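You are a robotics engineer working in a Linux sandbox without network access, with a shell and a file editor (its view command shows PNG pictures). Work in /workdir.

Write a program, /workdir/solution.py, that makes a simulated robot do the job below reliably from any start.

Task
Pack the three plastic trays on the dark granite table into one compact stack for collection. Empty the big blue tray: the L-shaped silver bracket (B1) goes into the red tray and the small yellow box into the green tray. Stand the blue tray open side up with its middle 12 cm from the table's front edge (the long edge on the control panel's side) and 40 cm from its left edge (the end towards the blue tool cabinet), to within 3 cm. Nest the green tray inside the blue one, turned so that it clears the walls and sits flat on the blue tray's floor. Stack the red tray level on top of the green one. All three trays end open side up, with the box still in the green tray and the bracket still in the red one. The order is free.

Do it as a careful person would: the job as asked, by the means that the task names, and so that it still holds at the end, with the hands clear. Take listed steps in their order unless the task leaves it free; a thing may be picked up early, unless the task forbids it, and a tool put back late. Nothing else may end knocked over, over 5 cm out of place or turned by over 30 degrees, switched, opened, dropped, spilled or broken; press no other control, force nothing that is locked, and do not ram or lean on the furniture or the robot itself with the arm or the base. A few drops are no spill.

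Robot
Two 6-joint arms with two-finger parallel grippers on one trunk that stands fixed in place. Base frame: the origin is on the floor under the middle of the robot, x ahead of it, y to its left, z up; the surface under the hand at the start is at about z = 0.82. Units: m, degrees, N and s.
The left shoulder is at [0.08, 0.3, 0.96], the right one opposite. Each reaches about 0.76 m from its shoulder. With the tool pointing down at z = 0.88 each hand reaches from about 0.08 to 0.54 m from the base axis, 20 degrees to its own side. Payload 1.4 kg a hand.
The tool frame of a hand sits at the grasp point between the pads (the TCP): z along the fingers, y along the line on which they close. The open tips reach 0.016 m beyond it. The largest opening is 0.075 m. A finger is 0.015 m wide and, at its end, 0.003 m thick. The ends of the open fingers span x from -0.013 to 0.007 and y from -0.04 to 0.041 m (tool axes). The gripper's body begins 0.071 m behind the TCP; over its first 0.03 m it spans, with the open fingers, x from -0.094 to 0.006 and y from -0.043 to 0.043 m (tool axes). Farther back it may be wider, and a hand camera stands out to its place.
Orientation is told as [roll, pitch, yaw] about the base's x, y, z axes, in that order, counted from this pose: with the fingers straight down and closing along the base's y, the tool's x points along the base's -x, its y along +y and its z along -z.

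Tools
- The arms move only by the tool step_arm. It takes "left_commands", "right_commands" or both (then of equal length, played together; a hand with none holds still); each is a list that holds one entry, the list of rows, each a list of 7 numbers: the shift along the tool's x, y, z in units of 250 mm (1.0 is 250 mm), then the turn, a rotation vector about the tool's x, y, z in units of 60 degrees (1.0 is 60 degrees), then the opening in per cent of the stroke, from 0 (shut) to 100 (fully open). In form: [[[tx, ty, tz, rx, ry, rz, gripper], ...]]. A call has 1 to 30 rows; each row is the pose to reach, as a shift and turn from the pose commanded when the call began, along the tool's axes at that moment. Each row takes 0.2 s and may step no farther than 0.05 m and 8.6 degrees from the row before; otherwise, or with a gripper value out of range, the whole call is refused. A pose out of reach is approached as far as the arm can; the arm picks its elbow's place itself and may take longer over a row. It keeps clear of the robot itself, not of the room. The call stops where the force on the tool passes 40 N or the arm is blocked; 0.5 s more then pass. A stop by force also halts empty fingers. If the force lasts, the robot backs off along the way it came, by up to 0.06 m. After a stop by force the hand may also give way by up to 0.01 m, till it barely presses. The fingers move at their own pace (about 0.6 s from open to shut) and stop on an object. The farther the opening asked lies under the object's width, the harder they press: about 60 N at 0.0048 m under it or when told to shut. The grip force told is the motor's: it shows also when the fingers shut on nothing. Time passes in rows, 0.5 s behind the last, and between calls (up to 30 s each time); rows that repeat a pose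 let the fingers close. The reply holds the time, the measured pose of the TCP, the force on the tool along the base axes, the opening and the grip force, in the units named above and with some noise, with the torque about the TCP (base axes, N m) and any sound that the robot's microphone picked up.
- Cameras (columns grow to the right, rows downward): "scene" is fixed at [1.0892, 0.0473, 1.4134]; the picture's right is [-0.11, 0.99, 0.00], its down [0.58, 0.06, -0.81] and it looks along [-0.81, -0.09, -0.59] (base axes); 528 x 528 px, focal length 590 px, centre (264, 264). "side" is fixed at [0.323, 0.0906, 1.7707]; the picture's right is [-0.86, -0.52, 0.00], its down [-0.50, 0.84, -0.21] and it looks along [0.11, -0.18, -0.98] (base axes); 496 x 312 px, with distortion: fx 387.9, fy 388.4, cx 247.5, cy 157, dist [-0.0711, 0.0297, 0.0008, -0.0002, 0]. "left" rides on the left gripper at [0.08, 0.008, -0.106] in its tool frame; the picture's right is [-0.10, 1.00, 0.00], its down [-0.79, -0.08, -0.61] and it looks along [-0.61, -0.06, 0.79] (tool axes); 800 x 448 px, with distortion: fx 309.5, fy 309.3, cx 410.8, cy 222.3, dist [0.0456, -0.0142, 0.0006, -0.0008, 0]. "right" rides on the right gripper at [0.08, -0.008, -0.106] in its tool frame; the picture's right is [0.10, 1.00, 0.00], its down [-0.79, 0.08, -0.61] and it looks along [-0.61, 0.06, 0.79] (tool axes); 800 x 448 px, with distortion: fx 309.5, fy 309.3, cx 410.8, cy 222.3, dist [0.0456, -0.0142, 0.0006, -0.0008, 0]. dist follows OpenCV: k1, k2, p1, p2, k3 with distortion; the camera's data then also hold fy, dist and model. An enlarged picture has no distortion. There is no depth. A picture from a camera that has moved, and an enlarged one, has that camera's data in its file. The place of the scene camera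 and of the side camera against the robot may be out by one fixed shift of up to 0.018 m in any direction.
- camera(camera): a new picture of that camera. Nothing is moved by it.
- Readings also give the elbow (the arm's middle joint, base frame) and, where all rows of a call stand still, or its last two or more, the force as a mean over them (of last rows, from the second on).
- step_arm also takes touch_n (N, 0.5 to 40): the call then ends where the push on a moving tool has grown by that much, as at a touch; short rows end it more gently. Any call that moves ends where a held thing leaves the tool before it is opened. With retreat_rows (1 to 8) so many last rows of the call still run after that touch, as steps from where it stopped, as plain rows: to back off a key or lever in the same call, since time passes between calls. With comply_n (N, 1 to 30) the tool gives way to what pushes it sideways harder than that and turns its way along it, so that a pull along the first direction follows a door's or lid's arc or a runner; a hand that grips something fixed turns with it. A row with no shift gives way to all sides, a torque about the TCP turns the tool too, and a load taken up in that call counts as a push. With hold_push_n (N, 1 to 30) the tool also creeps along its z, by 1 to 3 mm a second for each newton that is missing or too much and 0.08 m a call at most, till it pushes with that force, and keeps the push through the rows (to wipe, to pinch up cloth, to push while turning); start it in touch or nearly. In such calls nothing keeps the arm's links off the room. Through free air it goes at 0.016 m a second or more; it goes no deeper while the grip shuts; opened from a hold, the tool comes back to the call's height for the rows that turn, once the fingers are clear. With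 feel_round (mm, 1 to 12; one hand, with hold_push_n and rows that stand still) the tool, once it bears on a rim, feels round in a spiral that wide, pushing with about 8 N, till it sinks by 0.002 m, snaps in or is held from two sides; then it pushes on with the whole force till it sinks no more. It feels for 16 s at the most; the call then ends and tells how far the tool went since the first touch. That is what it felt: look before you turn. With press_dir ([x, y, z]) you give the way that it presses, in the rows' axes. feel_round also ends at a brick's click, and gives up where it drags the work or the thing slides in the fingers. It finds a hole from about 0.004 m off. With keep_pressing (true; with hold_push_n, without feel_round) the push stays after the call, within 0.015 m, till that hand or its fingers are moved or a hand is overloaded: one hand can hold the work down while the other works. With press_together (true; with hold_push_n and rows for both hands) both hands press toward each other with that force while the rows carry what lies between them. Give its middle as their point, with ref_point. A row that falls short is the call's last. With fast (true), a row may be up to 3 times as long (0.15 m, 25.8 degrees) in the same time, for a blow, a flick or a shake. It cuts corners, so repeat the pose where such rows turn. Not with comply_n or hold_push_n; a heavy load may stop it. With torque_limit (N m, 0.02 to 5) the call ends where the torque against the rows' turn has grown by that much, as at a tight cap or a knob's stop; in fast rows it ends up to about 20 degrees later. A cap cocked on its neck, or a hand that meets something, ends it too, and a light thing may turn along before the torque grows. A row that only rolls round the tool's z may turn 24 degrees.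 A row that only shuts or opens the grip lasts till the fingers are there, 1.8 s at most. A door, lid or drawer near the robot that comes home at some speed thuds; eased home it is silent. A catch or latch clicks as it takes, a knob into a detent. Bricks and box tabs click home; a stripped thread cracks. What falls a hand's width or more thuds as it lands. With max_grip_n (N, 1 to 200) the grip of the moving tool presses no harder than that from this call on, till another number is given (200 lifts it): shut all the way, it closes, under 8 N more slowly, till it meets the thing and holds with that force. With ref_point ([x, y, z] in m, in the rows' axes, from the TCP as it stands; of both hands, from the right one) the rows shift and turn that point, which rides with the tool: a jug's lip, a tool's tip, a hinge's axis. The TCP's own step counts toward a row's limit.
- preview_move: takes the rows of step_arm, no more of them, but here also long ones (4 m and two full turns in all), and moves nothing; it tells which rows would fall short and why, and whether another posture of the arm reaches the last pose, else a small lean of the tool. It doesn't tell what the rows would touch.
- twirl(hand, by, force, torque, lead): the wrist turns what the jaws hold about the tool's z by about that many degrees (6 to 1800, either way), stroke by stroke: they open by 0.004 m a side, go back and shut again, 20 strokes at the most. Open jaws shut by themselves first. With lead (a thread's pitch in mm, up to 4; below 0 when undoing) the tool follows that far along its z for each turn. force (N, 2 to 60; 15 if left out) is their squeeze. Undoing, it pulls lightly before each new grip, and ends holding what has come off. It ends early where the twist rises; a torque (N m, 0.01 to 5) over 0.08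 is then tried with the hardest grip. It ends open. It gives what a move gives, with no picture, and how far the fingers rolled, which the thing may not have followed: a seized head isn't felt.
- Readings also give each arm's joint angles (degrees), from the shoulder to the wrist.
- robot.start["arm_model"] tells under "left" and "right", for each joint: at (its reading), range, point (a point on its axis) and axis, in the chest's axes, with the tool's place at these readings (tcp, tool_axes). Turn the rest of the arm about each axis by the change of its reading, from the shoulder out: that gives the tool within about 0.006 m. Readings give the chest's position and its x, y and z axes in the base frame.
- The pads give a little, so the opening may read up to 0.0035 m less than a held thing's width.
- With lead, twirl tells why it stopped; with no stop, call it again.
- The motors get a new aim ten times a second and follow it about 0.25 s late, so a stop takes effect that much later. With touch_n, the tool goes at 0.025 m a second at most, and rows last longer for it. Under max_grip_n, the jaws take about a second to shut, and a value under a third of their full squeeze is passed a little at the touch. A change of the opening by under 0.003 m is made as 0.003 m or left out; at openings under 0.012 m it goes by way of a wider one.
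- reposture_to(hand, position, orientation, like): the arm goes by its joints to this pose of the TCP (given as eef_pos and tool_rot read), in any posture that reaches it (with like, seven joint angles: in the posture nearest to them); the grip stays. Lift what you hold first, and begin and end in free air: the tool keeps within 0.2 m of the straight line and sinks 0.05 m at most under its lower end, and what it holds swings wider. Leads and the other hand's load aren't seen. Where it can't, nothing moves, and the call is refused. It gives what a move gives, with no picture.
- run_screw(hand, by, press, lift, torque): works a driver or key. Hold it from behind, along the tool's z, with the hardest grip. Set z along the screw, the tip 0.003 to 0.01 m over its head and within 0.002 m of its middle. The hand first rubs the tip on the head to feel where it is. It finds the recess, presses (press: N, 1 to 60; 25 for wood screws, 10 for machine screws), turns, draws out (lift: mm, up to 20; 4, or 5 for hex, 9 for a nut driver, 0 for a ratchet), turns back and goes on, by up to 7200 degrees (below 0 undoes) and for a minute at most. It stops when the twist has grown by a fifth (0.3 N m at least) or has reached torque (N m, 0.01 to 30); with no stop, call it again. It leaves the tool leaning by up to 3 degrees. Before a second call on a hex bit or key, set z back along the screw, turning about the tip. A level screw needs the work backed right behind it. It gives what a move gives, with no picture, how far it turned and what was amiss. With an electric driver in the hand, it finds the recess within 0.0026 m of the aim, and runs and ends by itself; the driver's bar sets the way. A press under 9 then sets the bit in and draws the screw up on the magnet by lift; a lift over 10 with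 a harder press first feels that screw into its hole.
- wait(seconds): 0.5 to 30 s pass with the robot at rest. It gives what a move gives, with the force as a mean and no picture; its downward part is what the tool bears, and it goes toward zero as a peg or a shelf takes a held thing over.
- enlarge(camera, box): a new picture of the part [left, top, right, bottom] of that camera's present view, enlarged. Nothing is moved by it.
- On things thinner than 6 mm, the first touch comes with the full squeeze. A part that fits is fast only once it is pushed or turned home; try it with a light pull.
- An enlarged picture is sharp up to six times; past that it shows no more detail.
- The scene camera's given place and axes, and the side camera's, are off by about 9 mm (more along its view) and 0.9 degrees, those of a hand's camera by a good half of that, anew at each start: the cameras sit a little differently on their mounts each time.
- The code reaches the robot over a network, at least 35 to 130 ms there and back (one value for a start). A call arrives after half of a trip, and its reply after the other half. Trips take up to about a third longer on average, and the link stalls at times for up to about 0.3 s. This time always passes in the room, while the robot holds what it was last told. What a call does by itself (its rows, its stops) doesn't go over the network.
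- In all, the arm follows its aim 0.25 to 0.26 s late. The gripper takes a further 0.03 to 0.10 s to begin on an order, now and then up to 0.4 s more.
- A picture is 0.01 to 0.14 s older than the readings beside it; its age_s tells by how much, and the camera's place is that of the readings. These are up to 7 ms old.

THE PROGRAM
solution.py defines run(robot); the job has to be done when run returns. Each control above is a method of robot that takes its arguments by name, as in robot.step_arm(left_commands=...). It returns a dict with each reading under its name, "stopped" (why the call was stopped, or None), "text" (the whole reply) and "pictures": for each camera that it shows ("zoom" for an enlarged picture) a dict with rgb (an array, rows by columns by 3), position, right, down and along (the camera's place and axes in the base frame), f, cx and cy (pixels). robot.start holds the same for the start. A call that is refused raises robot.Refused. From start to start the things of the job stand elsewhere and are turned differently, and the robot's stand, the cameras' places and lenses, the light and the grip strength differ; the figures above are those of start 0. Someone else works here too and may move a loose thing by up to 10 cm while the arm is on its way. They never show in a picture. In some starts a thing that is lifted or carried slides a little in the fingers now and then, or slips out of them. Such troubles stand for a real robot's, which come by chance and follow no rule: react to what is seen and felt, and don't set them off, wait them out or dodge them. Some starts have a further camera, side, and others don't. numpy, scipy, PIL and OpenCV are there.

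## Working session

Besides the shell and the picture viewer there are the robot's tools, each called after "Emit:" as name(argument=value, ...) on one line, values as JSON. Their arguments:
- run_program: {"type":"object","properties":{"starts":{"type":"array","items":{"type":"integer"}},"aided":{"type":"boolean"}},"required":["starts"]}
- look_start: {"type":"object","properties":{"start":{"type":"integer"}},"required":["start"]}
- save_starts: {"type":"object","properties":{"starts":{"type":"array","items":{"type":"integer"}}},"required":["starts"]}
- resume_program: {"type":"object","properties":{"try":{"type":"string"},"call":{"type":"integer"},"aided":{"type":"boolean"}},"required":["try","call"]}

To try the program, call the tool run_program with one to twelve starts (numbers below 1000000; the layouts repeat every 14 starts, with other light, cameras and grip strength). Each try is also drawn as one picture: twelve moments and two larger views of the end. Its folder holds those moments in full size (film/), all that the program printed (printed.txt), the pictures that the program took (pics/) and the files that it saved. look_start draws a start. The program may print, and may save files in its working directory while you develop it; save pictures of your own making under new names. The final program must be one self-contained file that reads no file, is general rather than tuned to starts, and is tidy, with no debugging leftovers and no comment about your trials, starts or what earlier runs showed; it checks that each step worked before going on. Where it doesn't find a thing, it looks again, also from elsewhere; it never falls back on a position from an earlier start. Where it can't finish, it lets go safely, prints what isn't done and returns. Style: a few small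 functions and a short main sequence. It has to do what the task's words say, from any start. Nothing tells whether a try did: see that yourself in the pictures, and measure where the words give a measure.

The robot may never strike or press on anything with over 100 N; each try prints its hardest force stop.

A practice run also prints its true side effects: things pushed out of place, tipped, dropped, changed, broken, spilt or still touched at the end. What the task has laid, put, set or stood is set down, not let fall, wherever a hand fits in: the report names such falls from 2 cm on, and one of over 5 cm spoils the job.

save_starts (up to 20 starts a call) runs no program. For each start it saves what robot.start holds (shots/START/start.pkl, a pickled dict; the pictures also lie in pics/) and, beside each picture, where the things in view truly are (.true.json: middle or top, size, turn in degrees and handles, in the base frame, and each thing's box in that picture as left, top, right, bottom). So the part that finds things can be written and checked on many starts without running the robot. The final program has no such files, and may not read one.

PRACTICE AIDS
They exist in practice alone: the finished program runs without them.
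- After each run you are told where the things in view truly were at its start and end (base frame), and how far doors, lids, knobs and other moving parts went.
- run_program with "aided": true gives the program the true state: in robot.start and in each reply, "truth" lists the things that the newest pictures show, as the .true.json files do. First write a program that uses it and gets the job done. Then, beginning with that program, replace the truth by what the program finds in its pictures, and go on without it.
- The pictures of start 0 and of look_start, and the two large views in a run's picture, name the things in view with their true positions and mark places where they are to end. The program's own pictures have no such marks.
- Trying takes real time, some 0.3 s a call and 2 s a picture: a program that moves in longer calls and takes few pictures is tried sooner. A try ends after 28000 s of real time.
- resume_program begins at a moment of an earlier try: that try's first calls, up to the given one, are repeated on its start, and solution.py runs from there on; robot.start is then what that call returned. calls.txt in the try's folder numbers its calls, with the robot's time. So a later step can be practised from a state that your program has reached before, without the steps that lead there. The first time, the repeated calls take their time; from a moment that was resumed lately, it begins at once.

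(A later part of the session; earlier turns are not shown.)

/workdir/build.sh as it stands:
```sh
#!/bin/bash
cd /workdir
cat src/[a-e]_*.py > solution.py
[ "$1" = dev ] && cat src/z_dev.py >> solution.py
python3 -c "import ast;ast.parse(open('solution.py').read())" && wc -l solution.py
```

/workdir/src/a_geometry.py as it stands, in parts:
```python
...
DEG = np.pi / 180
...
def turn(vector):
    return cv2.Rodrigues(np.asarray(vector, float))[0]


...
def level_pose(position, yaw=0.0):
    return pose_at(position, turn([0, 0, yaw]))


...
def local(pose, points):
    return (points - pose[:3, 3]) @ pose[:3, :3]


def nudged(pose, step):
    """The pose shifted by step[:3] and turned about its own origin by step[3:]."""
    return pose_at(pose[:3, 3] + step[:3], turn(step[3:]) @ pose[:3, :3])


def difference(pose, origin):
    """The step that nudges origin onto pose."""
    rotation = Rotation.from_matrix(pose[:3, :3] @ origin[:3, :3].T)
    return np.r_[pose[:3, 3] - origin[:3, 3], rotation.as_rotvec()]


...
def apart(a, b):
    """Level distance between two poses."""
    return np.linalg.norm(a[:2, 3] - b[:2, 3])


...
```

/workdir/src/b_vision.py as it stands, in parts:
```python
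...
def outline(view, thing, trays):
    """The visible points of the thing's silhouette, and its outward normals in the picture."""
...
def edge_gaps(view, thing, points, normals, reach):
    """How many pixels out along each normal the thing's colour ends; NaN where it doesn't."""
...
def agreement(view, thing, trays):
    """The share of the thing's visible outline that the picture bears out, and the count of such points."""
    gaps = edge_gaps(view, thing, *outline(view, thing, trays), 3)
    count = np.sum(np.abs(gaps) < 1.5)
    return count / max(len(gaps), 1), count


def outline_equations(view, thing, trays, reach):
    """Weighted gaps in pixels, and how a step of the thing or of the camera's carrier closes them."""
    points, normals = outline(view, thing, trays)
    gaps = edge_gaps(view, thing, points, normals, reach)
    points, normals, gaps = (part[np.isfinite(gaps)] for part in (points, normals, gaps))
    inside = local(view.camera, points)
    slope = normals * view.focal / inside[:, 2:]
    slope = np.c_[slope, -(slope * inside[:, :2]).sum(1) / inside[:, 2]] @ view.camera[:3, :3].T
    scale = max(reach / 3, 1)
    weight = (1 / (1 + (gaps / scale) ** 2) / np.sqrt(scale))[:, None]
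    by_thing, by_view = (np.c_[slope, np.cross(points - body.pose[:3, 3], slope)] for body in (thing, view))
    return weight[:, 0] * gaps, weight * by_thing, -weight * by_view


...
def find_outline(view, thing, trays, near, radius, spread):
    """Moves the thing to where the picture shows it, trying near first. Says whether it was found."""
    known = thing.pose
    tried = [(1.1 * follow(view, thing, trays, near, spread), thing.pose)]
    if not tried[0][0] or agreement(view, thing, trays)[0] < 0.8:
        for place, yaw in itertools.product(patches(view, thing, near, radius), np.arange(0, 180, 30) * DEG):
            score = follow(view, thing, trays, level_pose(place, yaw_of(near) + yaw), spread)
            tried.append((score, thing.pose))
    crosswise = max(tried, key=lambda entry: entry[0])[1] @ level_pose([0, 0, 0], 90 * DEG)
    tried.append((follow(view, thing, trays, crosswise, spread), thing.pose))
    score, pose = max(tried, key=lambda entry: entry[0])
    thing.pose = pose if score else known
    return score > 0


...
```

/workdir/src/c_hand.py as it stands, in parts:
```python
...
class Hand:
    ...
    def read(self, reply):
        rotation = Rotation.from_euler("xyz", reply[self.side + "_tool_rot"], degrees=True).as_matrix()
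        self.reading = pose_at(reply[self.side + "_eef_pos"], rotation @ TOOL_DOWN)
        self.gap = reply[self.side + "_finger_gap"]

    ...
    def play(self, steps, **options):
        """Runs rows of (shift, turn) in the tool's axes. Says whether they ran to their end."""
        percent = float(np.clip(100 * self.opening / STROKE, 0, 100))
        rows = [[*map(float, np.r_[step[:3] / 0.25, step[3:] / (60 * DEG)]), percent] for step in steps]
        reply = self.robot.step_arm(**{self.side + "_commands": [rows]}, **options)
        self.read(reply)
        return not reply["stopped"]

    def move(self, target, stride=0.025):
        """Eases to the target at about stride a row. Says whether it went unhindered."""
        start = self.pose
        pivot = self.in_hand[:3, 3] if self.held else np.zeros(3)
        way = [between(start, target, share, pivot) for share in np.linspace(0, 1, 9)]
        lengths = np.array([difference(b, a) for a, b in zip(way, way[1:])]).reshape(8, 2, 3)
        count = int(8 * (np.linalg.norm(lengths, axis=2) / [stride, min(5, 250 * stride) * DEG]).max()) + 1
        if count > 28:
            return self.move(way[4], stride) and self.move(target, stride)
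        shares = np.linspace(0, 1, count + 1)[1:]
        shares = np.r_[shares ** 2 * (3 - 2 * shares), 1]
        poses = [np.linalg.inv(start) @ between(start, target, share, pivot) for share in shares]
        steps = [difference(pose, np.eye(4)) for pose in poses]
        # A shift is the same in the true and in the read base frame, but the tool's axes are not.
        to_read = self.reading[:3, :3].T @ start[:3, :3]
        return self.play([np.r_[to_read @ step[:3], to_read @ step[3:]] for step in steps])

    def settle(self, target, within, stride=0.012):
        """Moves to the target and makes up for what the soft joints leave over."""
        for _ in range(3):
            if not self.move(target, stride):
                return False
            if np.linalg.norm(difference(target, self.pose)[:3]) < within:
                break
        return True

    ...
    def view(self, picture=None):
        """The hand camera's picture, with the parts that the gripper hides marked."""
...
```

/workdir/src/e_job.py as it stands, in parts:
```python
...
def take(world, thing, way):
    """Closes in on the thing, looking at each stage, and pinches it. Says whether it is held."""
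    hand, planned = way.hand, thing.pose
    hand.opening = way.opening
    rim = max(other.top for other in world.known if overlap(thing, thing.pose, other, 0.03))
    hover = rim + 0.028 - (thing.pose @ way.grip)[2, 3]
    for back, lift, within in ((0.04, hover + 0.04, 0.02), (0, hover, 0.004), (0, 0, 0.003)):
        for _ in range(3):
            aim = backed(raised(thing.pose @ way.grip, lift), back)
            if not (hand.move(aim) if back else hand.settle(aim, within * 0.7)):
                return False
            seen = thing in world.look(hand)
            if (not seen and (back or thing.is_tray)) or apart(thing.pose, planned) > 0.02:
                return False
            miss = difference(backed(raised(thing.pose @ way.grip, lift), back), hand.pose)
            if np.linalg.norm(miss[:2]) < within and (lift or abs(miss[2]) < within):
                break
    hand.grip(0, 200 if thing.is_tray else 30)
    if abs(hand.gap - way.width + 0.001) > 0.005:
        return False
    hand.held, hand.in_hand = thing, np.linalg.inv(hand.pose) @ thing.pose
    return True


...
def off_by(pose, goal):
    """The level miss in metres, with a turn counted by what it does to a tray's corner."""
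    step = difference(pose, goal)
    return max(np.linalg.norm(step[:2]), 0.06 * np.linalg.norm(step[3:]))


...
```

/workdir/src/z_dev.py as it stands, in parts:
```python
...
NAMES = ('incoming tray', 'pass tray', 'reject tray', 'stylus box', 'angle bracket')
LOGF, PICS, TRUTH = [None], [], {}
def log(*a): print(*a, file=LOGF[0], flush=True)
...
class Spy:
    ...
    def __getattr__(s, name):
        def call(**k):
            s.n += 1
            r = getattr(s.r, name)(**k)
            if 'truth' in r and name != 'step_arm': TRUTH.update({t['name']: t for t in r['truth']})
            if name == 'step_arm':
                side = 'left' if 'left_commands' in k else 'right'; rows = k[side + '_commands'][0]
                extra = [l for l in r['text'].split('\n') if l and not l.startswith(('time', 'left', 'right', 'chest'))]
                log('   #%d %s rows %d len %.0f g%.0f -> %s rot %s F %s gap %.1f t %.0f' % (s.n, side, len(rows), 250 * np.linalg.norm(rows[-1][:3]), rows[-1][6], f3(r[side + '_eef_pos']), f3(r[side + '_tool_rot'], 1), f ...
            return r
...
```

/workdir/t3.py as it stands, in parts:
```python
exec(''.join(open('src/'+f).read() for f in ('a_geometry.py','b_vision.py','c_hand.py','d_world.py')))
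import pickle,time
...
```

```bash
cd /workdir/runs/004_start0; ls | head -5; head -90 dev.txt | cut -c1-260
```

```text
calls.txt
dev.txt
film
film.png
pics
   #1 left rows 9 len 165 g100 -> (359,369,1025) rot (-0,-14,-34) F (-2,-2,-3) gap 74.9 t 2  
   #3 right rows 2 len 10 g100 -> (395,-300,889) rot (-0,1,0) F (-1,-0,-2) gap 74.9 t 4  
   #4 right rows 9 len 161 g100 -> (361,-369,1030) rot (-0,-15,35) F (0,2,-2) gap 74.9 t 6  
SEE v006_0.jpg 0.6s blu* (553,40,0) 90 t0 e(-20,-7,0)-0 T0 | gre* (443,-234,0) 33 t0 e(-23,-7,0)1 T0 | red* (467,222,0) -9 t0 e(-19,-7,0)0 T0 | yel* (585,-22,4) 179 t0 e(-18,-7,-1)-1 T0 | bra* (589,68,4) -90 t0 e(-17,-7,0)-0 T0
SEE v006_1.jpg 0.1s blu* (573,41,0) 90 t0 e(-0,-6,0)0 T0 | gre* (466,-238,0) 32 t0 e(-0,-11,0)0 T0 | red* (485,227,0) -9 t0 e(-1,-2,0)-0 T0 | yel (605,-21,4) 179 t0 e(2,-6,-1)-1 T0 | bra* (604,72,4) -88 t0 e(-2,-3,0)2 T0
  hand left err (-2,-0,-2) (-3,-1,4) 
SEE v006_2.jpg 0.1s blu* (583,54,0) 90 t0 e(10,7,0)-0 T0 | gre* (469,-228,0) 32 t0 e(3,-1,0)0 T0 | red* (490,239,0) -9 t0 e(4,10,0)-0 T0 | yel* (614,-9,4) -172 t0 e(11,6,-1)8 T0 | bra (614,85,4) -88 t0 e(8,10,0)2 T0
  hand right err (-1,-1,-6) (-2,-1,3) 
SEE v006_3.jpg 0.2s blu* (578,46,0) 90 t0 e(5,-1,0)-0 T0 | gre* (469,-229,0) 33 t0 e(3,-2,0)1 T0 | red* (490,228,0) -8 t0 e(4,-1,0)1 T0 | yel* (609,-16,4) 179 t0 e(6,-1,-1)-1 T0 | bra* (612,74,4) -90 t0 e(6,-1,0)-0 T0
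   #7 left rows 8 len 137 g100 -> (398,239,1026) rot (1,-9,-5) F (-3,1,-2) gap 74.9 t 10  
SEE v008_4.jpg 0.4s blu* (578,45,0) 90 t0 e(5,-2,0)0 T0 | gre* (470,-230,0) 32 t0 e(4,-3,0)-0 T0 | red* (489,229,0) -9 t0 e(3,0,0)-0 T0 | yel* (609,-18,4) 180 t0 e(6,-3,-1)-0 T0 | bra (612,74,4) -90 t0 e(6,-1,0)0 T0
  hand left err (0,2,-2) (-3,-1,4) 
PLACE (517,-3,820) 89.5 (7,-3)
   #9 left rows 8 len 134 g100 -> (363,368,1031) rot (4,-13,-39) F (3,0,2) gap 74.9 t 16  
SEE v010_5.jpg 0.1s blu* (578,46,0) 90 t0 e(5,-1,0)-0 T0 | gre* (469,-229,0) 33 t0 e(3,-2,0)1 T0 | red* (490,229,0) -8 t0 e(4,-0,0)1 T0 | yel* (610,-16,4) 179 t0 e(7,-1,-1)-1 T0 | bra* (613,74,4) -90 t0 e(7,-1,0)-0 T0
SEE v011_6.jpg 0.1s blu* (578,46,0) 90 t0 e(5,-1,0)-0 T0 | gre* (468,-229,0) 33 t0 e(2,-2,0)1 T0 | red* (489,228,0) -9 t0 e(3,-1,0)0 T0 | yel* (610,-16,4) 179 t0 e(7,-1,-1)-1 T0 | bra* (613,74,4) -90 t0 e(7,-1,0)-0 T0
PLAN blue tray -> None left grip (94,5,28) pitch 25 heading -0 -> -1 cost 11.7 0.1s
   #12 left rows 14 len 305 g36 -> (529,137,931) rot (2,-23,-5) F (-7,4,-2) gap 27.0 t 20  
SEE v013_7.jpg 0.1s blu* (578,48,0) 90 t0 e(5,1,0)0 T0 | gre (468,-229,0) 33 t0 e(2,-2,0)1 T0 | red* (489,228,0) -9 t0 e(3,-1,0)0 T0 | yel* (609,-17,4) -179 t0 e(6,-2,-1)1 T0 | bra* (610,74,4) -90 t0 e(4,-1,0)0 T0
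  hand left err (1,-0,0) (-3,-1,4) 
   #14 left rows 7 len 65 g36 -> (569,137,884) rot (3,-24,-5) F (-6,1,-1) gap 27.0 t 22  
   #15 left rows 2 len 5 g36 -> (572,141,878) rot (4,-24,-5) F (3,-0,1) gap 27.0 t 23  
   #16 left rows 2 len 4 g36 -> (572,143,878) rot (4,-24,-5) F (-0,-1,-1) gap 27.0 t 24  
SEE v017_8.jpg 0.5s blu* (575,47,0) -90 t0 e(2,0,0)0 T0 | gre (468,-229,0) 33 t0 e(2,-2,0)1 T0 | red* (489,229,0) -9 t0 e(3,-0,0)0 T0 | yel* (609,-18,4) 2 t0 e(6,-3,-1)2 T0 | bra* (609,75,4) -90 t0 e(3,0,0)0 T0
  hand left err (1,-1,1) (-4,1,3) 
   #18 left rows 16 len 47 g36 -> (575,100,889) rot (5,-25,-50) F (2,-1,0) gap 27.0 t 28  
   #19 left rows 17 len 52 g36 -> (575,76,888) rot (5,-24,-72) F (-4,2,2) gap 27.0 t 31  
   #20 left rows 20 len 60 g36 -> (572,74,882) rot (4,-24,-75) F (-4,2,0) gap 27.0 t 32  
   #21 left rows 20 len 60 g36 -> (569,74,876) rot (4,-23,-76) F (2,-1,-0) gap 27.0 t 34  
   #22 left rows 20 len 60 g36 -> (565,73,868) rot (3,-23,-77) F (5,-2,-2) gap 27.0 t 35  
   #23 left rows 19 len 60 g36 -> (568,70,883) rot (5,-24,-80) F (-4,2,0) gap 27.0 t 36  
   #24 left rows 19 len 58 g36 -> (562,70,866) rot (3,-23,-81) F (4,-2,-2) gap 27.0 t 38  
   #25 left rows 19 len 58 g36 -> (565,66,882) rot (5,-24,-85) F (-1,1,1) gap 27.0 t 39  
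   #26 left rows 18 len 56 g36 -> (563,65,880) rot (5,-24,-86) F (-3,2,1) gap 27.0 t 40  
   #27 left rows 18 len 55 g36 -> (562,65,877) rot (5,-24,-88) F (-5,2,1) gap 27.0 t 42  
   #28 left rows 18 len 56 g36 -> (560,62,879) rot (5,-24,-90) F (-3,2,1) gap 27.0 t 43  
   #29 left rows 17 len 55 g36 -> (558,61,874) rot (4,-24,-92) F (-0,0,1) gap 27.0 t 44  
   #30 left rows 17 len 54 g36 -> (558,58,880) rot (6,-24,-94) F (-2,1,2) gap 27.0 t 45  
   #31 left rows 17 len 53 g36 -> (555,58,867) rot (4,-24,-95) F (1,-0,-1) gap 27.0 t 46  
   #32 left rows 16 len 54 g36 -> (552,58,868) rot (4,-24,-96) F (-3,2,-0) gap 27.0 t 48  
   #33 left rows 16 len 54 g36 -> (552,57,875) rot (5,-24,-98) F (-4,1,1) gap 27.0 t 49  
   #34 left rows 16 len 53 g36 -> (552,56,876) rot (5,-24,-99) F (-2,1,1) gap 27.0 t 50  
   #35 left rows 16 len 52 g36 -> (549,55,871) rot (5,-24,-100) F (-5,3,1) gap 27.0 t 51  
   #36 left rows 16 len 52 g36 -> (550,54,876) rot (6,-24,-102) F (-2,1,1) gap 27.0 t 53  
   #37 left rows 16 len 52 g36 -> (549,54,873) rot (5,-24,-103) F (0,0,1) gap 27.0 t 54  
   #38 left rows 29 len 104 g36 -> (547,54,873) rot (5,-24,-104) F (-2,2,1) gap 27.0 t 55  
   #39 left rows 29 len 104 g36 -> (546,51,877) rot (6,-24,-105) F (-4,2,2) gap 27.0 t 56  
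   #40 left rows 28 len 101 g36 -> (539,52,860) rot (3,-24,-106) F (3,-0,-4) gap 27.0 t 58  
SEE v041_9.jpg 0.1s blu* (576,48,0) -90 t0 e(3,1,0)-0 T0 | gre* (468,-233,0) 32 t0 e(2,-6,0)0 T0 | red (489,229,0) -9 t0 e(3,-0,0)0 T0 | yel* (606,-16,4) -1 t0 e(3,-1,-1)-1 T0 | bra* (608,76,4) -90 t0 e(2,1,0)-0 T0
  hand left err (-1,6,1) (-1,1,4) 
   #42 left rows 25 len 28 g36 -> (552,24,880) rot (3,-26,-36) F (-6,3,-1) gap 27.0 t 64  
   #43 left rows 25 len 27 g36 -> (555,15,878) rot (2,-26,-10) F (-2,1,1) gap 27.0 t 67  
   #44 left rows 17 len 18 g36 -> (553,16,875) rot (3,-26,-7) F (-5,4,1) gap 27.0 t 68  
   #45 left rows 16 len 19 g36 -> (551,16,876) rot (2,-26,-3) F (-3,3,2) gap 27.0 t 69  
   #46 left rows 16 len 19 g36 -> (547,18,864) rot (3,-25,-2) F (2,-1,-0) gap 27.0 t 71  
   #47 left rows 29 len 44 g36 -> (546,19,860) rot (3,-25,1) F (1,1,-2) gap 27.0 t 72  
   #48 left rows 16 len 21 g36 -> (546,18,870) rot (2,-26,4) F (-2,2,1) gap 27.0 t 74  
   #49 left rows 16 len 19 g36 -> (545,18,864) rot (2,-26,7) F (6,-3,0) gap 27.0 t 75  
   #50 left rows 29 len 40 g36 -> (541,20,859) rot (3,-25,8) F (5,-2,-2) gap 27.0 t 77  
   #51 left rows 29 len 43 g36 -> (543,18,872) rot (2,-26,11) F (-2,2,-0) gap 27.0 t 78  
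   #52 left rows 29 len 40 g36 -> (539,20,862) rot (3,-26,13) F (-1,1,-1) gap 27.0 t 79  
   #53 left rows 28 len 43 g36 -> (540,18,871) rot (1,-26,15) F (2,-1,0) gap 27.0 t 81  
   #54 left rows 28 len 41 g36 -> (540,18,874) rot (1,-27,18) F (-4,3,2) gap 27.0 t 82  
   #55 left rows 28 len 41 g36 -> (536,20,860) rot (2,-26,19) F (-0,1,0) gap 27.0 t 84  
   #56 left rows 27 len 44 g36 -> (535,21,868) rot (2,-27,21) F (-2,2,1) gap 27.0 t 85  
   #57 left rows 27 len 44 g36 -> (533,21,859) rot (2,-26,23) F (5,-2,-3) gap 27.0 t 87  
   #58 left rows 27 len 45 g36 -> (530,22,858) rot (2,-26,24) F (-2,2,-0) gap 27.0 t 88  
   #59 left rows 27 len 47 g36 -> (530,23,860) rot (2,-26,26) F (1,0,0) gap 27.0 t 90  
   #60 left rows 26 len 47 g36 -> (531,22,869) rot (1,-27,28) F (-3,2,2) gap 27.0 t 91  
   #61 left rows 26 len 45 g36 -> (528,24,861) rot (2,-26,29) F (2,-1,-1) gap 27.0 t 92  
   #62 left rows 26 len 48 g36 -> (525,25,855) rot (2,-26,30) F (4,-2,-0) gap 27.0 t 93  
   #63 left rows 26 len 49 g36 -> (526,24,865) rot (1,-27,32) F (-4,3,1) gap 27.0 t 95  
   #64 left rows 25 len 48 g36 -> (526,23,867) rot (0,-27,34) F (-2,2,2) gap 27.0 t 96  
   #65 left rows 25 len 47 g36 -> (523,26,865) rot (1,-27,35) F (-4,2,1) gap 27.0 t 97  
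   #66 left rows 25 len 49 g36 -> (518,28,846) rot (3,-26,35) F (4,-2,-3) gap 27.0 t 98  
   #67 left rows 25 len 54 g36 -> (521,26,854) rot (1,-27,37) F (-1,0,-1) gap 27.0 t 100  
   #68 left rows 24 len 51 g36 -> (522,26,864) rot (0,-27,39) F (-3,3,1) gap 27.0 t 101  
   #69 left rows 24 len 50 g36 -> (520,27,853) rot (1,-27,40) F (4,-2,0) gap 27.0 t 102  
   #70 left rows 24 len 52 g36 -> (522,26,856) rot (-0,-27,42) F (3,-2,-1) gap 27.0 t 103  
   #71 left rows 24 len 51 g36 -> (518,28,867) rot (-1,-27,44) F (-4,3,1) gap 27.0 t 105  
   #72 left rows 24 len 51 g36 -> (518,27,859) rot (-0,-27,45) F (4,-1,0) gap 27.0 t 106  
   #73 left rows 23 len 52 g36 -> (517,28,865) rot (-1,-27,47) F (-2,2,2) gap 27.0 t 107  
   #74 left rows 23 len 52 g36 -> (516,28,864) rot (-1,-27,49) F (0,0,2) gap 27.0 t 109  
   #75 left rows 23 len 52 g36 -> (515,28,862) rot (-1,-27,50) F (-2,3,1) gap 27.0 t 110  
   #76 left rows 23 len 53 g36 -> (515,29,861) rot (-2,-27,52) F (1,1,-0) gap 27.0 t 111  
   #77 left rows 22 len 53 g36 -> (517,28,860) rot (-3,-28,54) F (-0,2,1) gap 27.0 t 113  
   #78 left rows 22 len 53 g36 -> (515,29,860) rot (-3,-28,56) F (0,1,1) gap 27.0 t 114  
   #79 left rows 22 len 53 g36 -> (518,28,857) rot (-4,-28,58) F (3,0,0) gap 27.0 t 115  
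   #80 left rows 21 len 53 g36 -> (518,28,858) rot (-5,-28,60) F (5,-2,0) gap 27.0 t 116  
   #81 left rows 21 len 52 g36 -> (516,30,858) rot (-5,-28,61) F (-4,4,-1) gap 27.0 t 118  
```

```bash
cd /workdir; cat > mont.py <<'EOF'
import sys,cv2,glob,numpy as np
d=sys.argv[1]; ims=[]
for k in sys.argv[2:]:
    f=sorted(glob.glob(f'{d}/v{int(k):03d}_*.jpg'))[-1]; im=cv2.imread(f)
    s=min(800/im.shape[1],448/im.shape[0]); im=cv2.resize(im,None,fx=s,fy=s); c=np.zeros((448,800,3),np.uint8); c[:im.shape[0],:im.shape[1]]=im[:448,:800]
    cv2.putText(c,k,(5,25),0,.8,(0,255,255),2); ims.append(c)
if len(ims)%2: ims.append(0*ims[0])
cv2.imwrite('/workdir/m.png',np.vstack([np.hstack(ims[i:i+2]) for i in range(0,len(ims),2)]))
EOF
python3 mont.py runs/004_start0 8 11 13 17; grep -n "PLAN\|force\|slip" runs/004_start0/dev.txt | cut -c1-250 | head -30; cat runs/004_start0/printed.txt; ls runs/004_start0/pics | wc -l
```

```text
17:PLAN blue tray -> None left grip (94,5,28) pitch 25 heading -0 -> -1 cost 11.7 0.1s
217:PLAN blue tray -> None right grip (94,-25,28) pitch 25 heading -4 -> -1 cost 12.6 0.1s
316:PLAN blue tray -> None right grip (94,-5,28) pitch 25 heading -4 -> -1 cost 12.0 0.1s
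434:PLAN blue tray -> None right grip (-94,24,28) pitch 15 heading -11 -> -1 cost 11.7 0.1s
551:PLAN blue tray -> None right grip (-94,4,28) pitch 15 heading -16 -> -1 cost 10.9 0.1s
667:PLAN blue tray -> None right grip (-94,4,28) pitch 15 heading -18 -> -1 cost 11.1 0.0s
776:PLAN blue tray -> None right grip (-94,24,28) pitch 15 heading -20 -> -1 cost 11.9 0.1s
883:   #723 right rows 2 len 0 g36 -> (518,-75,841) rot (1,-26,-24) F (3,3,3) gap 27.4 t 763 stopped in row 1 (right hand): the force on the tool passed its limit at 40 N (the readings are from after the stop); the commanded pose is now the measured 
892:PLAN blue tray -> None right grip (-94,5,28) pitch 25 heading -20 -> -1 cost 12.1 0.1s
995:PLAN blue tray -> None right grip (-94,5,28) pitch 25 heading -22 -> -1 cost 12.2 0.1s
1064:PLAN blue tray -> None right grip (94,-4,28) pitch 15 heading -8 -> -1 cost 10.4 0.1s
1079:PLAN blue tray -> None right grip (-94,4,28) pitch 15 heading -8 -> -1 cost 10.4 0.1s
1098:PLAN blue tray -> None right grip (94,-4,28) pitch 15 heading -8 -> -1 cost 10.4 0.0s
1118:PLAN blue tray -> None right grip (-94,4,28) pitch 15 heading -8 -> -1 cost 10.4 0.0s
1239:PLAN blue tray -> None right grip (-94,4,28) pitch 15 heading -13 -> -1 cost 10.4 0.0s
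Not finished: too many attempts.
564
```

View /workdir/m.png

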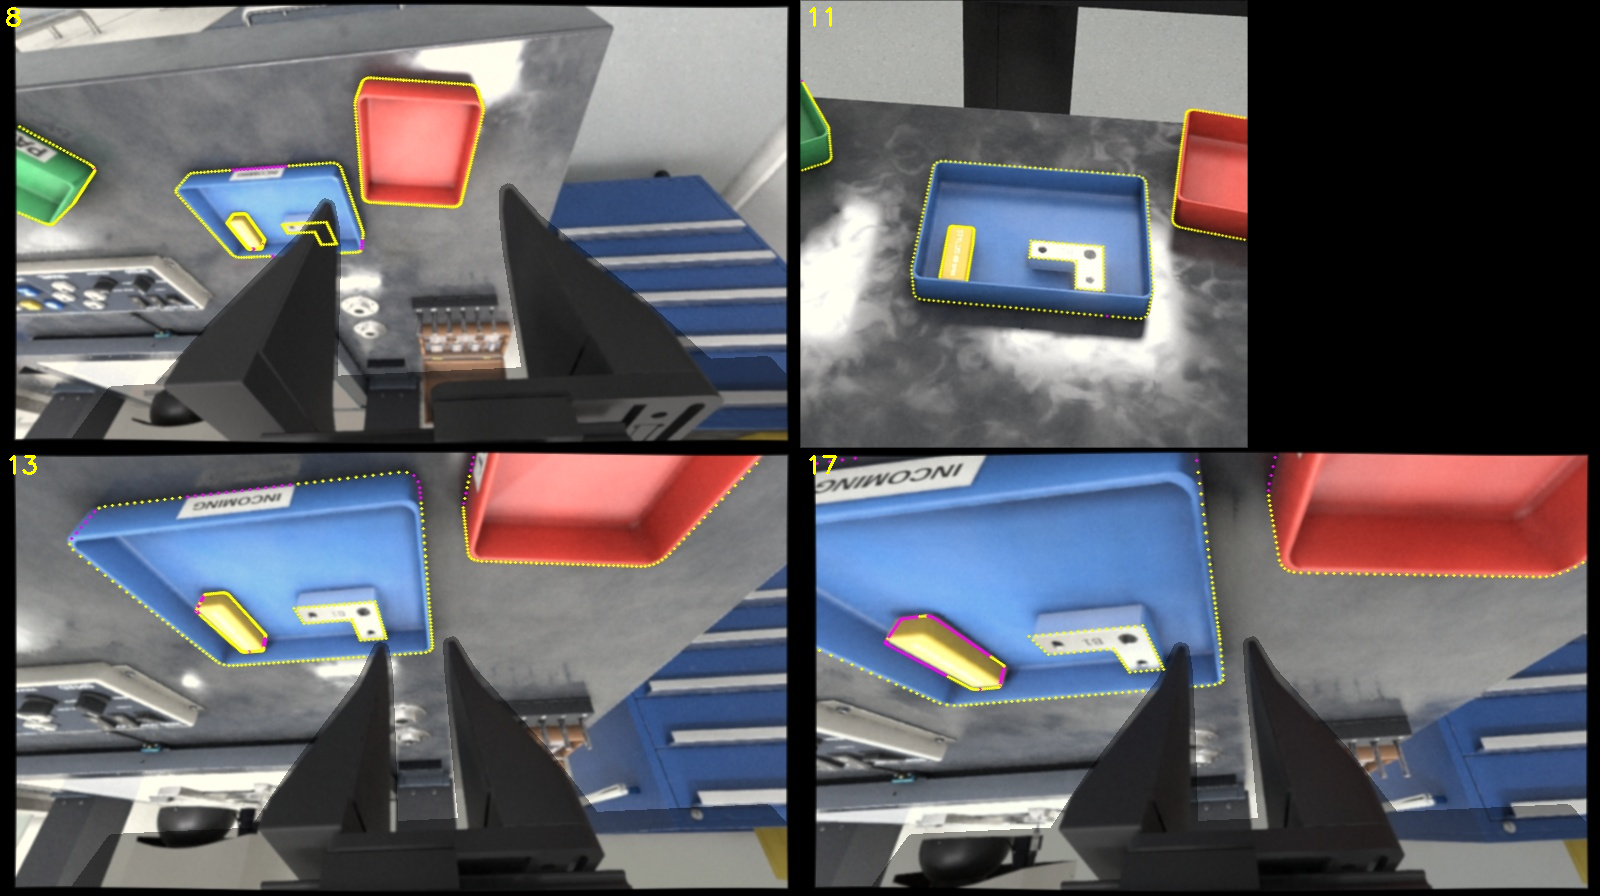

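```bash
cd /workdir; cat > ed.py <<'EOF'
def sub(f,a,b):
    f='/workdir/src/'+f+'.py'; s=open(f).read(); assert s.count(a)==1,(f,s.count(a),a); open(f,'w').write(s.replace(a,b))
def between(f,a,b,new):
    f='/workdir/src/'+f+'.py'; s=open(f).read(); i=s.index(a); j=s.index(b,i) if b else len(s); open(f,'w').write(s[:i]+new+s[j:])
EOF
python3 - <<'EOF'
from ed import *
sub('b_vision','''    thing.pose = pose if score else known
''','''    if pose[:3, 0] @ near[:3, 0] < 0:
        pose = pose @ level_pose([0, 0, 0], np.pi)
    thing.pose = pose if score else known
''')
sub('b_vision','''    gaps = edge_gaps(view, thing, *outline(view, thing, trays), 3)
    count = np.sum(np.abs(gaps) < 1.5)
''','''    points, normals = outline(view, thing, trays)
    gaps = edge_gaps(view, thing, points, normals, 4)
    count = np.sum(np.abs(gaps) < 1 + 0.0007 * view.focal[0] / local(view.camera, points)[:, 2])
''')
between('c_hand','    def move(self','    def settle','''    def move(self, target, stride=0.025):
        """Eases to the target at about stride a row. Says whether it went unhindered."""
        start = self.pose
        pivot = self.in_hand[:3, 3] if self.held else np.zeros(3)
        way = [between(start, target, share, pivot) for share in np.linspace(0, 1, 9)]
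        lengths = np.array([difference(b, a) for a, b in zip(way, way[1:])]).reshape(8, 2, 3)
        count = int(8 * (np.linalg.norm(lengths, axis=2) / [stride, min(5, 300 * stride) * DEG]).max()) + 1
        shares = np.linspace(0, 1, count + 1)
        poses = [between(start, target, share, pivot) for share in shares ** 2 * (3 - 2 * shares)] + [target]
        to_read = turn(-self.error[3:])
        for first in range(0, count + 1, 24):
            axes = (to_read @ poses[first][:3, :3]).T
            steps = [difference(pose, poses[first]) for pose in poses[first + 1:first + 25]]
            if not self.play([np.r_[axes @ step[:3], axes @ step[3:]] for step in steps]):
                return False
        return True

''')
sub('e_job','apart(thing.pose, planned) > 0.02','off_by(thing.pose, planned) > 0.02')
sub('z_dev','''            s.n += 1
''','''            s.n += 1
            if s.n > BUDGET: raise RuntimeError('call budget')
''')
sub('z_dev','LOGF, PICS, TRUTH =','BUDGET = 200\nLOGF, PICS, TRUTH =')
EOF
./build.sh dev
```

```text
1117 solution.py
```

```bash
cd /workdir; python3 - <<'EOF'
from ed import *
between('c_hand','        to_read = turn(-self.error[3:])','    def settle','''        poses = [nudged(pose, -self.error) for pose in poses]
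        for first in range(0, count + 1, 24):
            ahead = np.linalg.inv(poses[first]) @ poses[first + 1:first + 25]
            if not self.play([difference(pose, np.eye(4)) for pose in ahead]):
                return False
        return True

''')
EOF
./build.sh dev
```

```text
1116 solution.py
```

Emit:
run_program(starts=[0], aided=true)

```text
start 0: the program ran to its end; ended at 284 s after 200 calls; force stops 0; side effects: inbox is still touched; picture: runs/005_start0/film.png
truly, at the start (base frame, m): angle bracket middle [0.606, 0.075, 0.831], turned -90.0 degrees; reject tray middle [0.486, 0.229, 0.837], turned -9.0 degrees; stylus box middle [0.603, -0.015, 0.832], turned 0.0 degrees; pass tray middle [0.466, -0.227, 0.837], turned -148.0 degrees; incoming tray middle [0.573, 0.047, 0.834], turned -90.0 degrees; granite table middle [1.0, -0.43, 0.755], turned -90.0 degrees; program dial middle [0.69, -0.294, 0.852], turned to 0.0 degrees (shut 0.0, open 150.0); speed dial middle [0.69, -0.228, 0.852], turned to 75.0 degrees (shut 0.0, open 150.0); minus y key middle [0.696, -0.378, 0.847], slid to -0.0 (shut 0.0, open 0.003); minus x key middle [0.726, -0.348, 0.847], slid to -0.0 (shut 0.0, open 0.003); plus x key middle [0.726, -0.408, 0.847], slid to -0.0 (shut 0.0, open 0.003); back light switch middle [0.756, -0.29, 0.846], turned to -11.0 degrees (shut -11.0, open 11.0); dome light switch middle [0.756, -0.255, 0.846], turned to -11.0 degrees (shut -11.0, open 11.0); plus y key middle [0.756, -0.378, 0.847], slid to -0.0 (shut 0.0, open 0.003); ring light switch middle [0.756, -0.22, 0.846], turned to 11.0 degrees (shut -11.0, open 11.0); run key middle [0.704, -0.54, 0.847], slid to -0.0 (shut 0.0, open 0.003)
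truly, at the end (base frame, m): angle bracket middle [0.574, 0.047, 0.843], turned -86.0 degrees; reject tray middle [0.486, 0.229, 0.837], turned -9.0 degrees; stylus box middle [0.568, -0.067, 0.844], turned -9.0 degrees; pass tray middle [0.466, -0.227, 0.837], turned -148.0 degrees; incoming tray middle [0.544, 0.003, 0.846], turned -99.0 degrees; granite table middle [1.0, -0.43, 0.755], turned -90.0 degrees; speed dial middle [0.69, -0.228, 0.852], turned to 75.0 degrees (shut 0.0, open 150.0); program dial middle [0.69, -0.294, 0.852], turned to 0.0 degrees (shut 0.0, open 150.0); ring light switch middle [0.756, -0.22, 0.846], turned to 11.0 degrees (shut -11.0, open 11.0); dome light switch middle [0.756, -0.255, 0.846], turned to -11.0 degrees (shut -11.0, open 11.0); back light switch middle [0.756, -0.29, 0.846], turned to -11.0 degrees (shut -11.0, open 11.0); minus x key middle [0.726, -0.348, 0.847], slid to -0.0 (shut 0.0, open 0.003); minus y key middle [0.696, -0.378, 0.847], slid to -0.0 (shut 0.0, open 0.003); styli drawer middle [0.611, 0.106, 0.552], slid to 0.0 (shut 0.0, open 0.4); round flange middle [0.84, 0.09, 0.828], turned -73.0 degrees; plus y key middle [0.756, -0.378, 0.847], slid to -0.0 (shut 0.0, open 0.003)
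truly, parts that move: program dial turns from 0 (shut) to 150 (open) degrees: 0 at the start, 0 to 0 on the way, 0 at the end; speed dial turns from 0 (shut) to 150 (open) degrees: 75 at the start, 75 to 75 on the way, 75 at the end; minus y key slides from 0 (shut) to 3 (open) mm: -0 at the start, -0 to -0 on the way, -0 at the end; minus x key slides from 0 (shut) to 3 (open) mm: -0 at the start, -0 to -0 on the way, -0 at the end; plus x key slides from 0 (shut) to 3 (open) mm: -0 at the start, -0 to -0 on the way, -0 at the end; back light switch turns from -11 (shut) to 11 (open) degrees: -11 at the start, -11 to -11 on the way, -11 at the end; dome light switch turns from -11 (shut) to 11 (open) degrees: -11 at the start, -11 to -11 on the way, -11 at the end; plus y key slides from 0 (shut) to 3 (open) mm: -0 at the start, -0 to -0 on the way, -0 at the end
^^^^
  File "solution.py", line 576, in settle
    if not self.move(target, stride):
           ~~~~~~~~~^^^^^^^^^^^^^^^^
  File "solution.py", line 569, in move
    if not self.play([difference(pose, np.eye(4)) for pose in ahead]):
           ~~~~~~~~~^^^^^^^^^^^^^^^^^^^^^^^^^^^^^^^^^^^^^^^^^^^^^^^^^
  File "solution.py", line 553, in play
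    reply = self.robot.step_arm(**{self.side + "_commands": [rows]}, **options)
  File "solution.py", line 1082, in call
    if s.n > BUDGET: raise RuntimeError('call budget')
                     ^^^^^^^^^^^^^^^^^^^^^^^^^^^^^^^^^
RuntimeError: call budget
```

```bash
cd /workdir/runs/005_start0; sed -n '17,100p' dev.txt | sed -e 's/ | gre.*//' | cut -c1-200
```

```text
PLAN blue tray -> None left grip (94,5,28) pitch 25 heading 0 -> -0 cost 11.7 0.1s
   #12 left rows 14 len 305 g36 -> (530,138,934) rot (3,-24,-6) F (-3,2,-0) gap 27.0 t 21  
SEE v013_7.jpg 0.2s blu* (577,48,0) 90 t0 e(4,1,0)0 T0
  hand left err (1,0,-0) (-3,-1,4) 
   #14 left rows 7 len 65 g36 -> (568,138,883) rot (4,-24,-5) F (-9,3,-2) gap 27.0 t 23  
   #15 left rows 2 len 5 g36 -> (572,142,884) rot (4,-24,-5) F (-1,0,0) gap 27.0 t 24  
SEE v016_8.jpg 0.1s blu* (576,48,0) 91 t0 e(3,1,0)1 T0
  hand left err (3,-1,0) (-4,0,3) 
   #17 left rows 2 len 5 g36 -> (567,142,871) rot (4,-24,-5) F (13,-6,0) gap 27.0 t 26  
   #18 left rows 2 len 12 g36 -> (567,143,882) rot (4,-25,-5) F (-0,1,-2) gap 27.0 t 27  
SEE v019_9.jpg 0.1s blu* (577,48,0) 90 t0 e(4,1,0)0 T0
  hand left err (1,-1,5) (-2,1,3) 
   #20 left rows 5 len 40 g36 -> (574,140,860) rot (3,-28,-4) F (1,-0,2) gap 27.0 t 29  
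   #21 left rows 3 len 19 g36 -> (568,143,840) rot (2,-26,-4) F (-6,2,1) gap 27.4 t 30  
   #22 left rows 2 len 2 g36 -> (568,143,841) rot (2,-25,-4) F (-7,2,-0) gap 27.0 t 31  
SEE v023_10.jpg 0.2s blu* (578,47,0) 90 t0 e(5,0,0)-0 T0
  hand left err (1,0,4) (-3,1,3) 
   #24 left rows 2 len 7 g36 -> (574,141,843) rot (3,-26,-5) F (-0,-0,0) gap 27.0 t 32  
SEE v025_11.jpg 0.2s blu* (578,47,0) 90 t0 e(5,-0,0)-0 T0
  hand left err (1,1,3) (-3,1,3) 
   #26 left rows 2 len 3 g36 -> (573,140,843) rot (3,-25,-5) F (-3,1,-0) gap 27.0 t 34  
   #27 left rows 2 len 2 g36 -> (573,140,843) rot (3,-25,-5) F (-2,2,-0) gap 27.0 t 35  
SEE v028_12.jpg 0.2s blu* (578,47,0) 90 t0 e(5,-0,0)-0 T0
  hand left err (2,2,3) (-3,0,3) 
   #29 left rows 2 len 0 g0 -> (571,140,843) rot (3,-25,-5) F (-6,3,-0) gap 2.3 t 36  
   #30 left rows 3 len 12 g0 -> (566,142,848) rot (4,-23,-5) F (-7,3,-3) gap 2.3 t 38  
   #31 left rows 2 len 9 g0 -> (570,142,849) rot (4,-24,-6) F (-3,1,-3) gap 2.3 t 39  
   #32 left rows 2 len 7 g0 -> (569,141,850) rot (4,-24,-5) F (-0,0,-3) gap 2.3 t 40  
SEE v033_13.jpg 0.0s blu (574,50,8) 89 t1 e(4,-0,3)-1 T1
  hand left err (1,2,4) (-3,1,3) held seen True in hand (94,-0,20)
   #34 left rows 7 len 79 g0 -> (513,89,852) rot (4,-26,-5) F (5,-1,-2) gap 2.3 t 42  
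SEE v035_14.jpg 0.0s blu (517,-2,11) 89 t1 e(3,1,4)-1 T1
  hand left err (-2,-1,4) (-3,1,4) held seen True in hand (94,-0,19)
   #36 left rows 4 len 15 g0 -> (513,89,846) rot (3,-27,-4) F (6,-3,1) gap 2.3 t 44  
   #37 left rows 3 len 9 g0 -> (514,89,845) rot (3,-27,-5) F (6,-4,5) gap 2.3 t 45  
SEE v038_15.jpg 0.0s blu (517,-6,5) 90 t0 e(4,-0,2)1 T2
  hand left err (-2,-3,4) (-3,2,4) held seen True in hand (94,0,20)
   #39 left rows 2 len 7 g0 -> (514,89,846) rot (3,-27,-5) F (2,-2,0) gap 2.3 t 46  
   #40 left rows 2 len 6 g0 -> (514,89,846) rot (3,-27,-5) F (3,-1,-2) gap 2.3 t 47  
   #41 left rows 2 len 6 g0 -> (512,90,845) rot (3,-27,-5) F (0,0,-2) gap 2.3 t 48  
SEE v042_16.jpg 0.0s blu (515,-6,5) 90 t0 e(3,-2,3)1 T2
  hand left err (-2,-2,4) (-3,2,4) held seen True in hand (94,0,20)
   #43 left rows 2 len 7 g0 -> (510,92,848) rot (3,-26,-5) F (0,0,-4) gap 2.3 t 50  
   #44 left rows 2 len 5 g0 -> (512,90,854) rot (3,-27,-5) F (1,-2,-4) gap 2.3 t 50  
SEE v045_17.jpg 0.0s blu (514,-5,14) 90 t0 e(3,-1,4)1 T2
  hand left err (-2,-2,4) (-3,2,4) held seen True in hand (94,-0,19)
   #46 left rows 4 len 17 g0 -> (520,88,855) rot (2,-29,-5) F (0,0,-1) gap 2.3 t 52  
   #47 left rows 4 len 20 g0 -> (517,90,845) rot (2,-28,-4) F (1,-0,4) gap 2.3 t 54  
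   #48 left rows 3 len 9 g0 -> (517,90,845) rot (2,-28,-5) F (-2,0,5) gap 2.3 t 55  
SEE v049_18.jpg 0.0s blu (520,-5,6) 90 t1 e(3,-1,2)1 T2
  hand left err (-2,-3,5) (-3,2,4) held seen True in hand (94,-0,19)
   #50 left rows 3 len 9 g0 -> (517,90,844) rot (2,-28,-5) F (1,0,9) gap 2.3 t 56  
   #51 left rows 3 len 9 g0 -> (517,89,843) rot (2,-28,-5) F (-1,1,9) gap 2.3 t 58  
   #52 left rows 3 len 8 g0 -> (517,90,841) rot (3,-28,-5) F (-5,3,11) gap 2.3 t 59  
   #53 left rows 2 len 7 g0 -> (517,90,841) rot (3,-28,-5) F (-6,3,11) gap 2.3 t 60  
SEE v054_19.jpg 0.0s blu (520,-6,2) 90 t2 e(3,-2,1)1 T1
  hand left err (-1,-2,5) (-3,1,4) held seen True in hand (94,0,19)
   #55 left rows 2 len 0 g36 -> (519,93,840) rot (3,-28,-5) F (-5,4,10) gap 27.4 t 61  
   #56 left rows 5 len 45 g36 -> (507,98,849) rot (5,-24,-5) F (-6,3,-0) gap 27.4 t 63  
   #57 left rows 5 len 38 g36 -> (518,93,872) rot (3,-27,-4) F (0,-0,-2) gap 27.4 t 64  
   #58 left rows 3 len 13 g36 -> (518,93,885) rot (3,-28,-4) F (2,-1,-2) gap 27.4 t 66  
   #59 left rows 4 len 53 g36 -> (480,92,923) rot (3,-29,-5) F (9,-4,2) gap 27.4 t 67  
SEE v060_20.jpg 0.1s blu*! (518,-6,7) 91 t2 e(0,-0,7)1 T0
  hand left err (-2,-3,10) (-2,2,4) 
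   #61 left rows 14 len 319 g100 -> (360,373,1020) rot (3,-15,-40) F (-1,-2,-2) gap 74.5 t 71  
SEE v062_21.jpg 0.2s blu* (521,-7,0) 90 t0 e(3,-1,0)-0 T0
SEE v063_22.jpg 0.1s blu* (523,-6,0) 90 t0 e(5,-0,0)-0 T0
PLAN bracket -> red tray left grip (-12,11,19) pitch 35 heading -0 -> -8 cost 15.3 0.2s
   #64 left rows 17 len 384 g47 -> (526,45,917) rot (2,-37,-6) F (-5,3,-1) gap 34.6 t 76  
SEE v065_23.jpg 0.1s blu* (521,-8,0) 90 t0 e(3,-2,0)0 T0
  hand left err (1,-3,2) (-3,1,3) 
   #66 left rows 6 len 54 g47 -> (558,38,877) rot (4,-36,-6) F (-6,3,0) gap 34.6 t 78  
   #67 left rows 2 len 5 g47 -> (560,41,875) rot (4,-36,-5) F (-3,2,1) gap 34.6 t 79  
SEE v068_24.jpg 0.1s blu* (522,-8,0) 90 t0 e(4,-2,0)0 T0
  hand left err (0,-3,0) (-4,0,3) 
   #69 left rows 4 len 32 g47 -> (561,42,847) rot (4,-36,-5) F (-1,-0,2) gap 34.6 t 81  
   #70 left rows 2 len 5 g47 -> (560,42,842) rot (4,-35,-5) F (-0,-1,2) gap 34.6 t 82  
SEE v071_25.jpg 0.4s blu* (522,-8,0) 91 t0 e(4,-2,0)1 T0
  hand left err (0,-3,0) (-4,0,3) 
   #72 left rows 2 len 0 g0 -> (561,43,842) rot (5,-35,-5) F (-6,3,2) gap 21.7 t 84  
   #73 left rows 5 len 43 g0 -> (554,47,862) rot (6,-33,-6) F (-0,0,-2) gap 21.7 t 86  
   #74 left rows 3 len 24 g0 -> (561,43,886) rot (5,-36,-6) F (10,-6,-0) gap 21.7 t 87  
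SEE v075_26.jpg 0.1s blu* (521,-8,0) 91 t0 e(3,-3,0)1 T0
  hand left err (1,-3,-1) (-4,1,3) held seen False in hand (-13,18,15)
```

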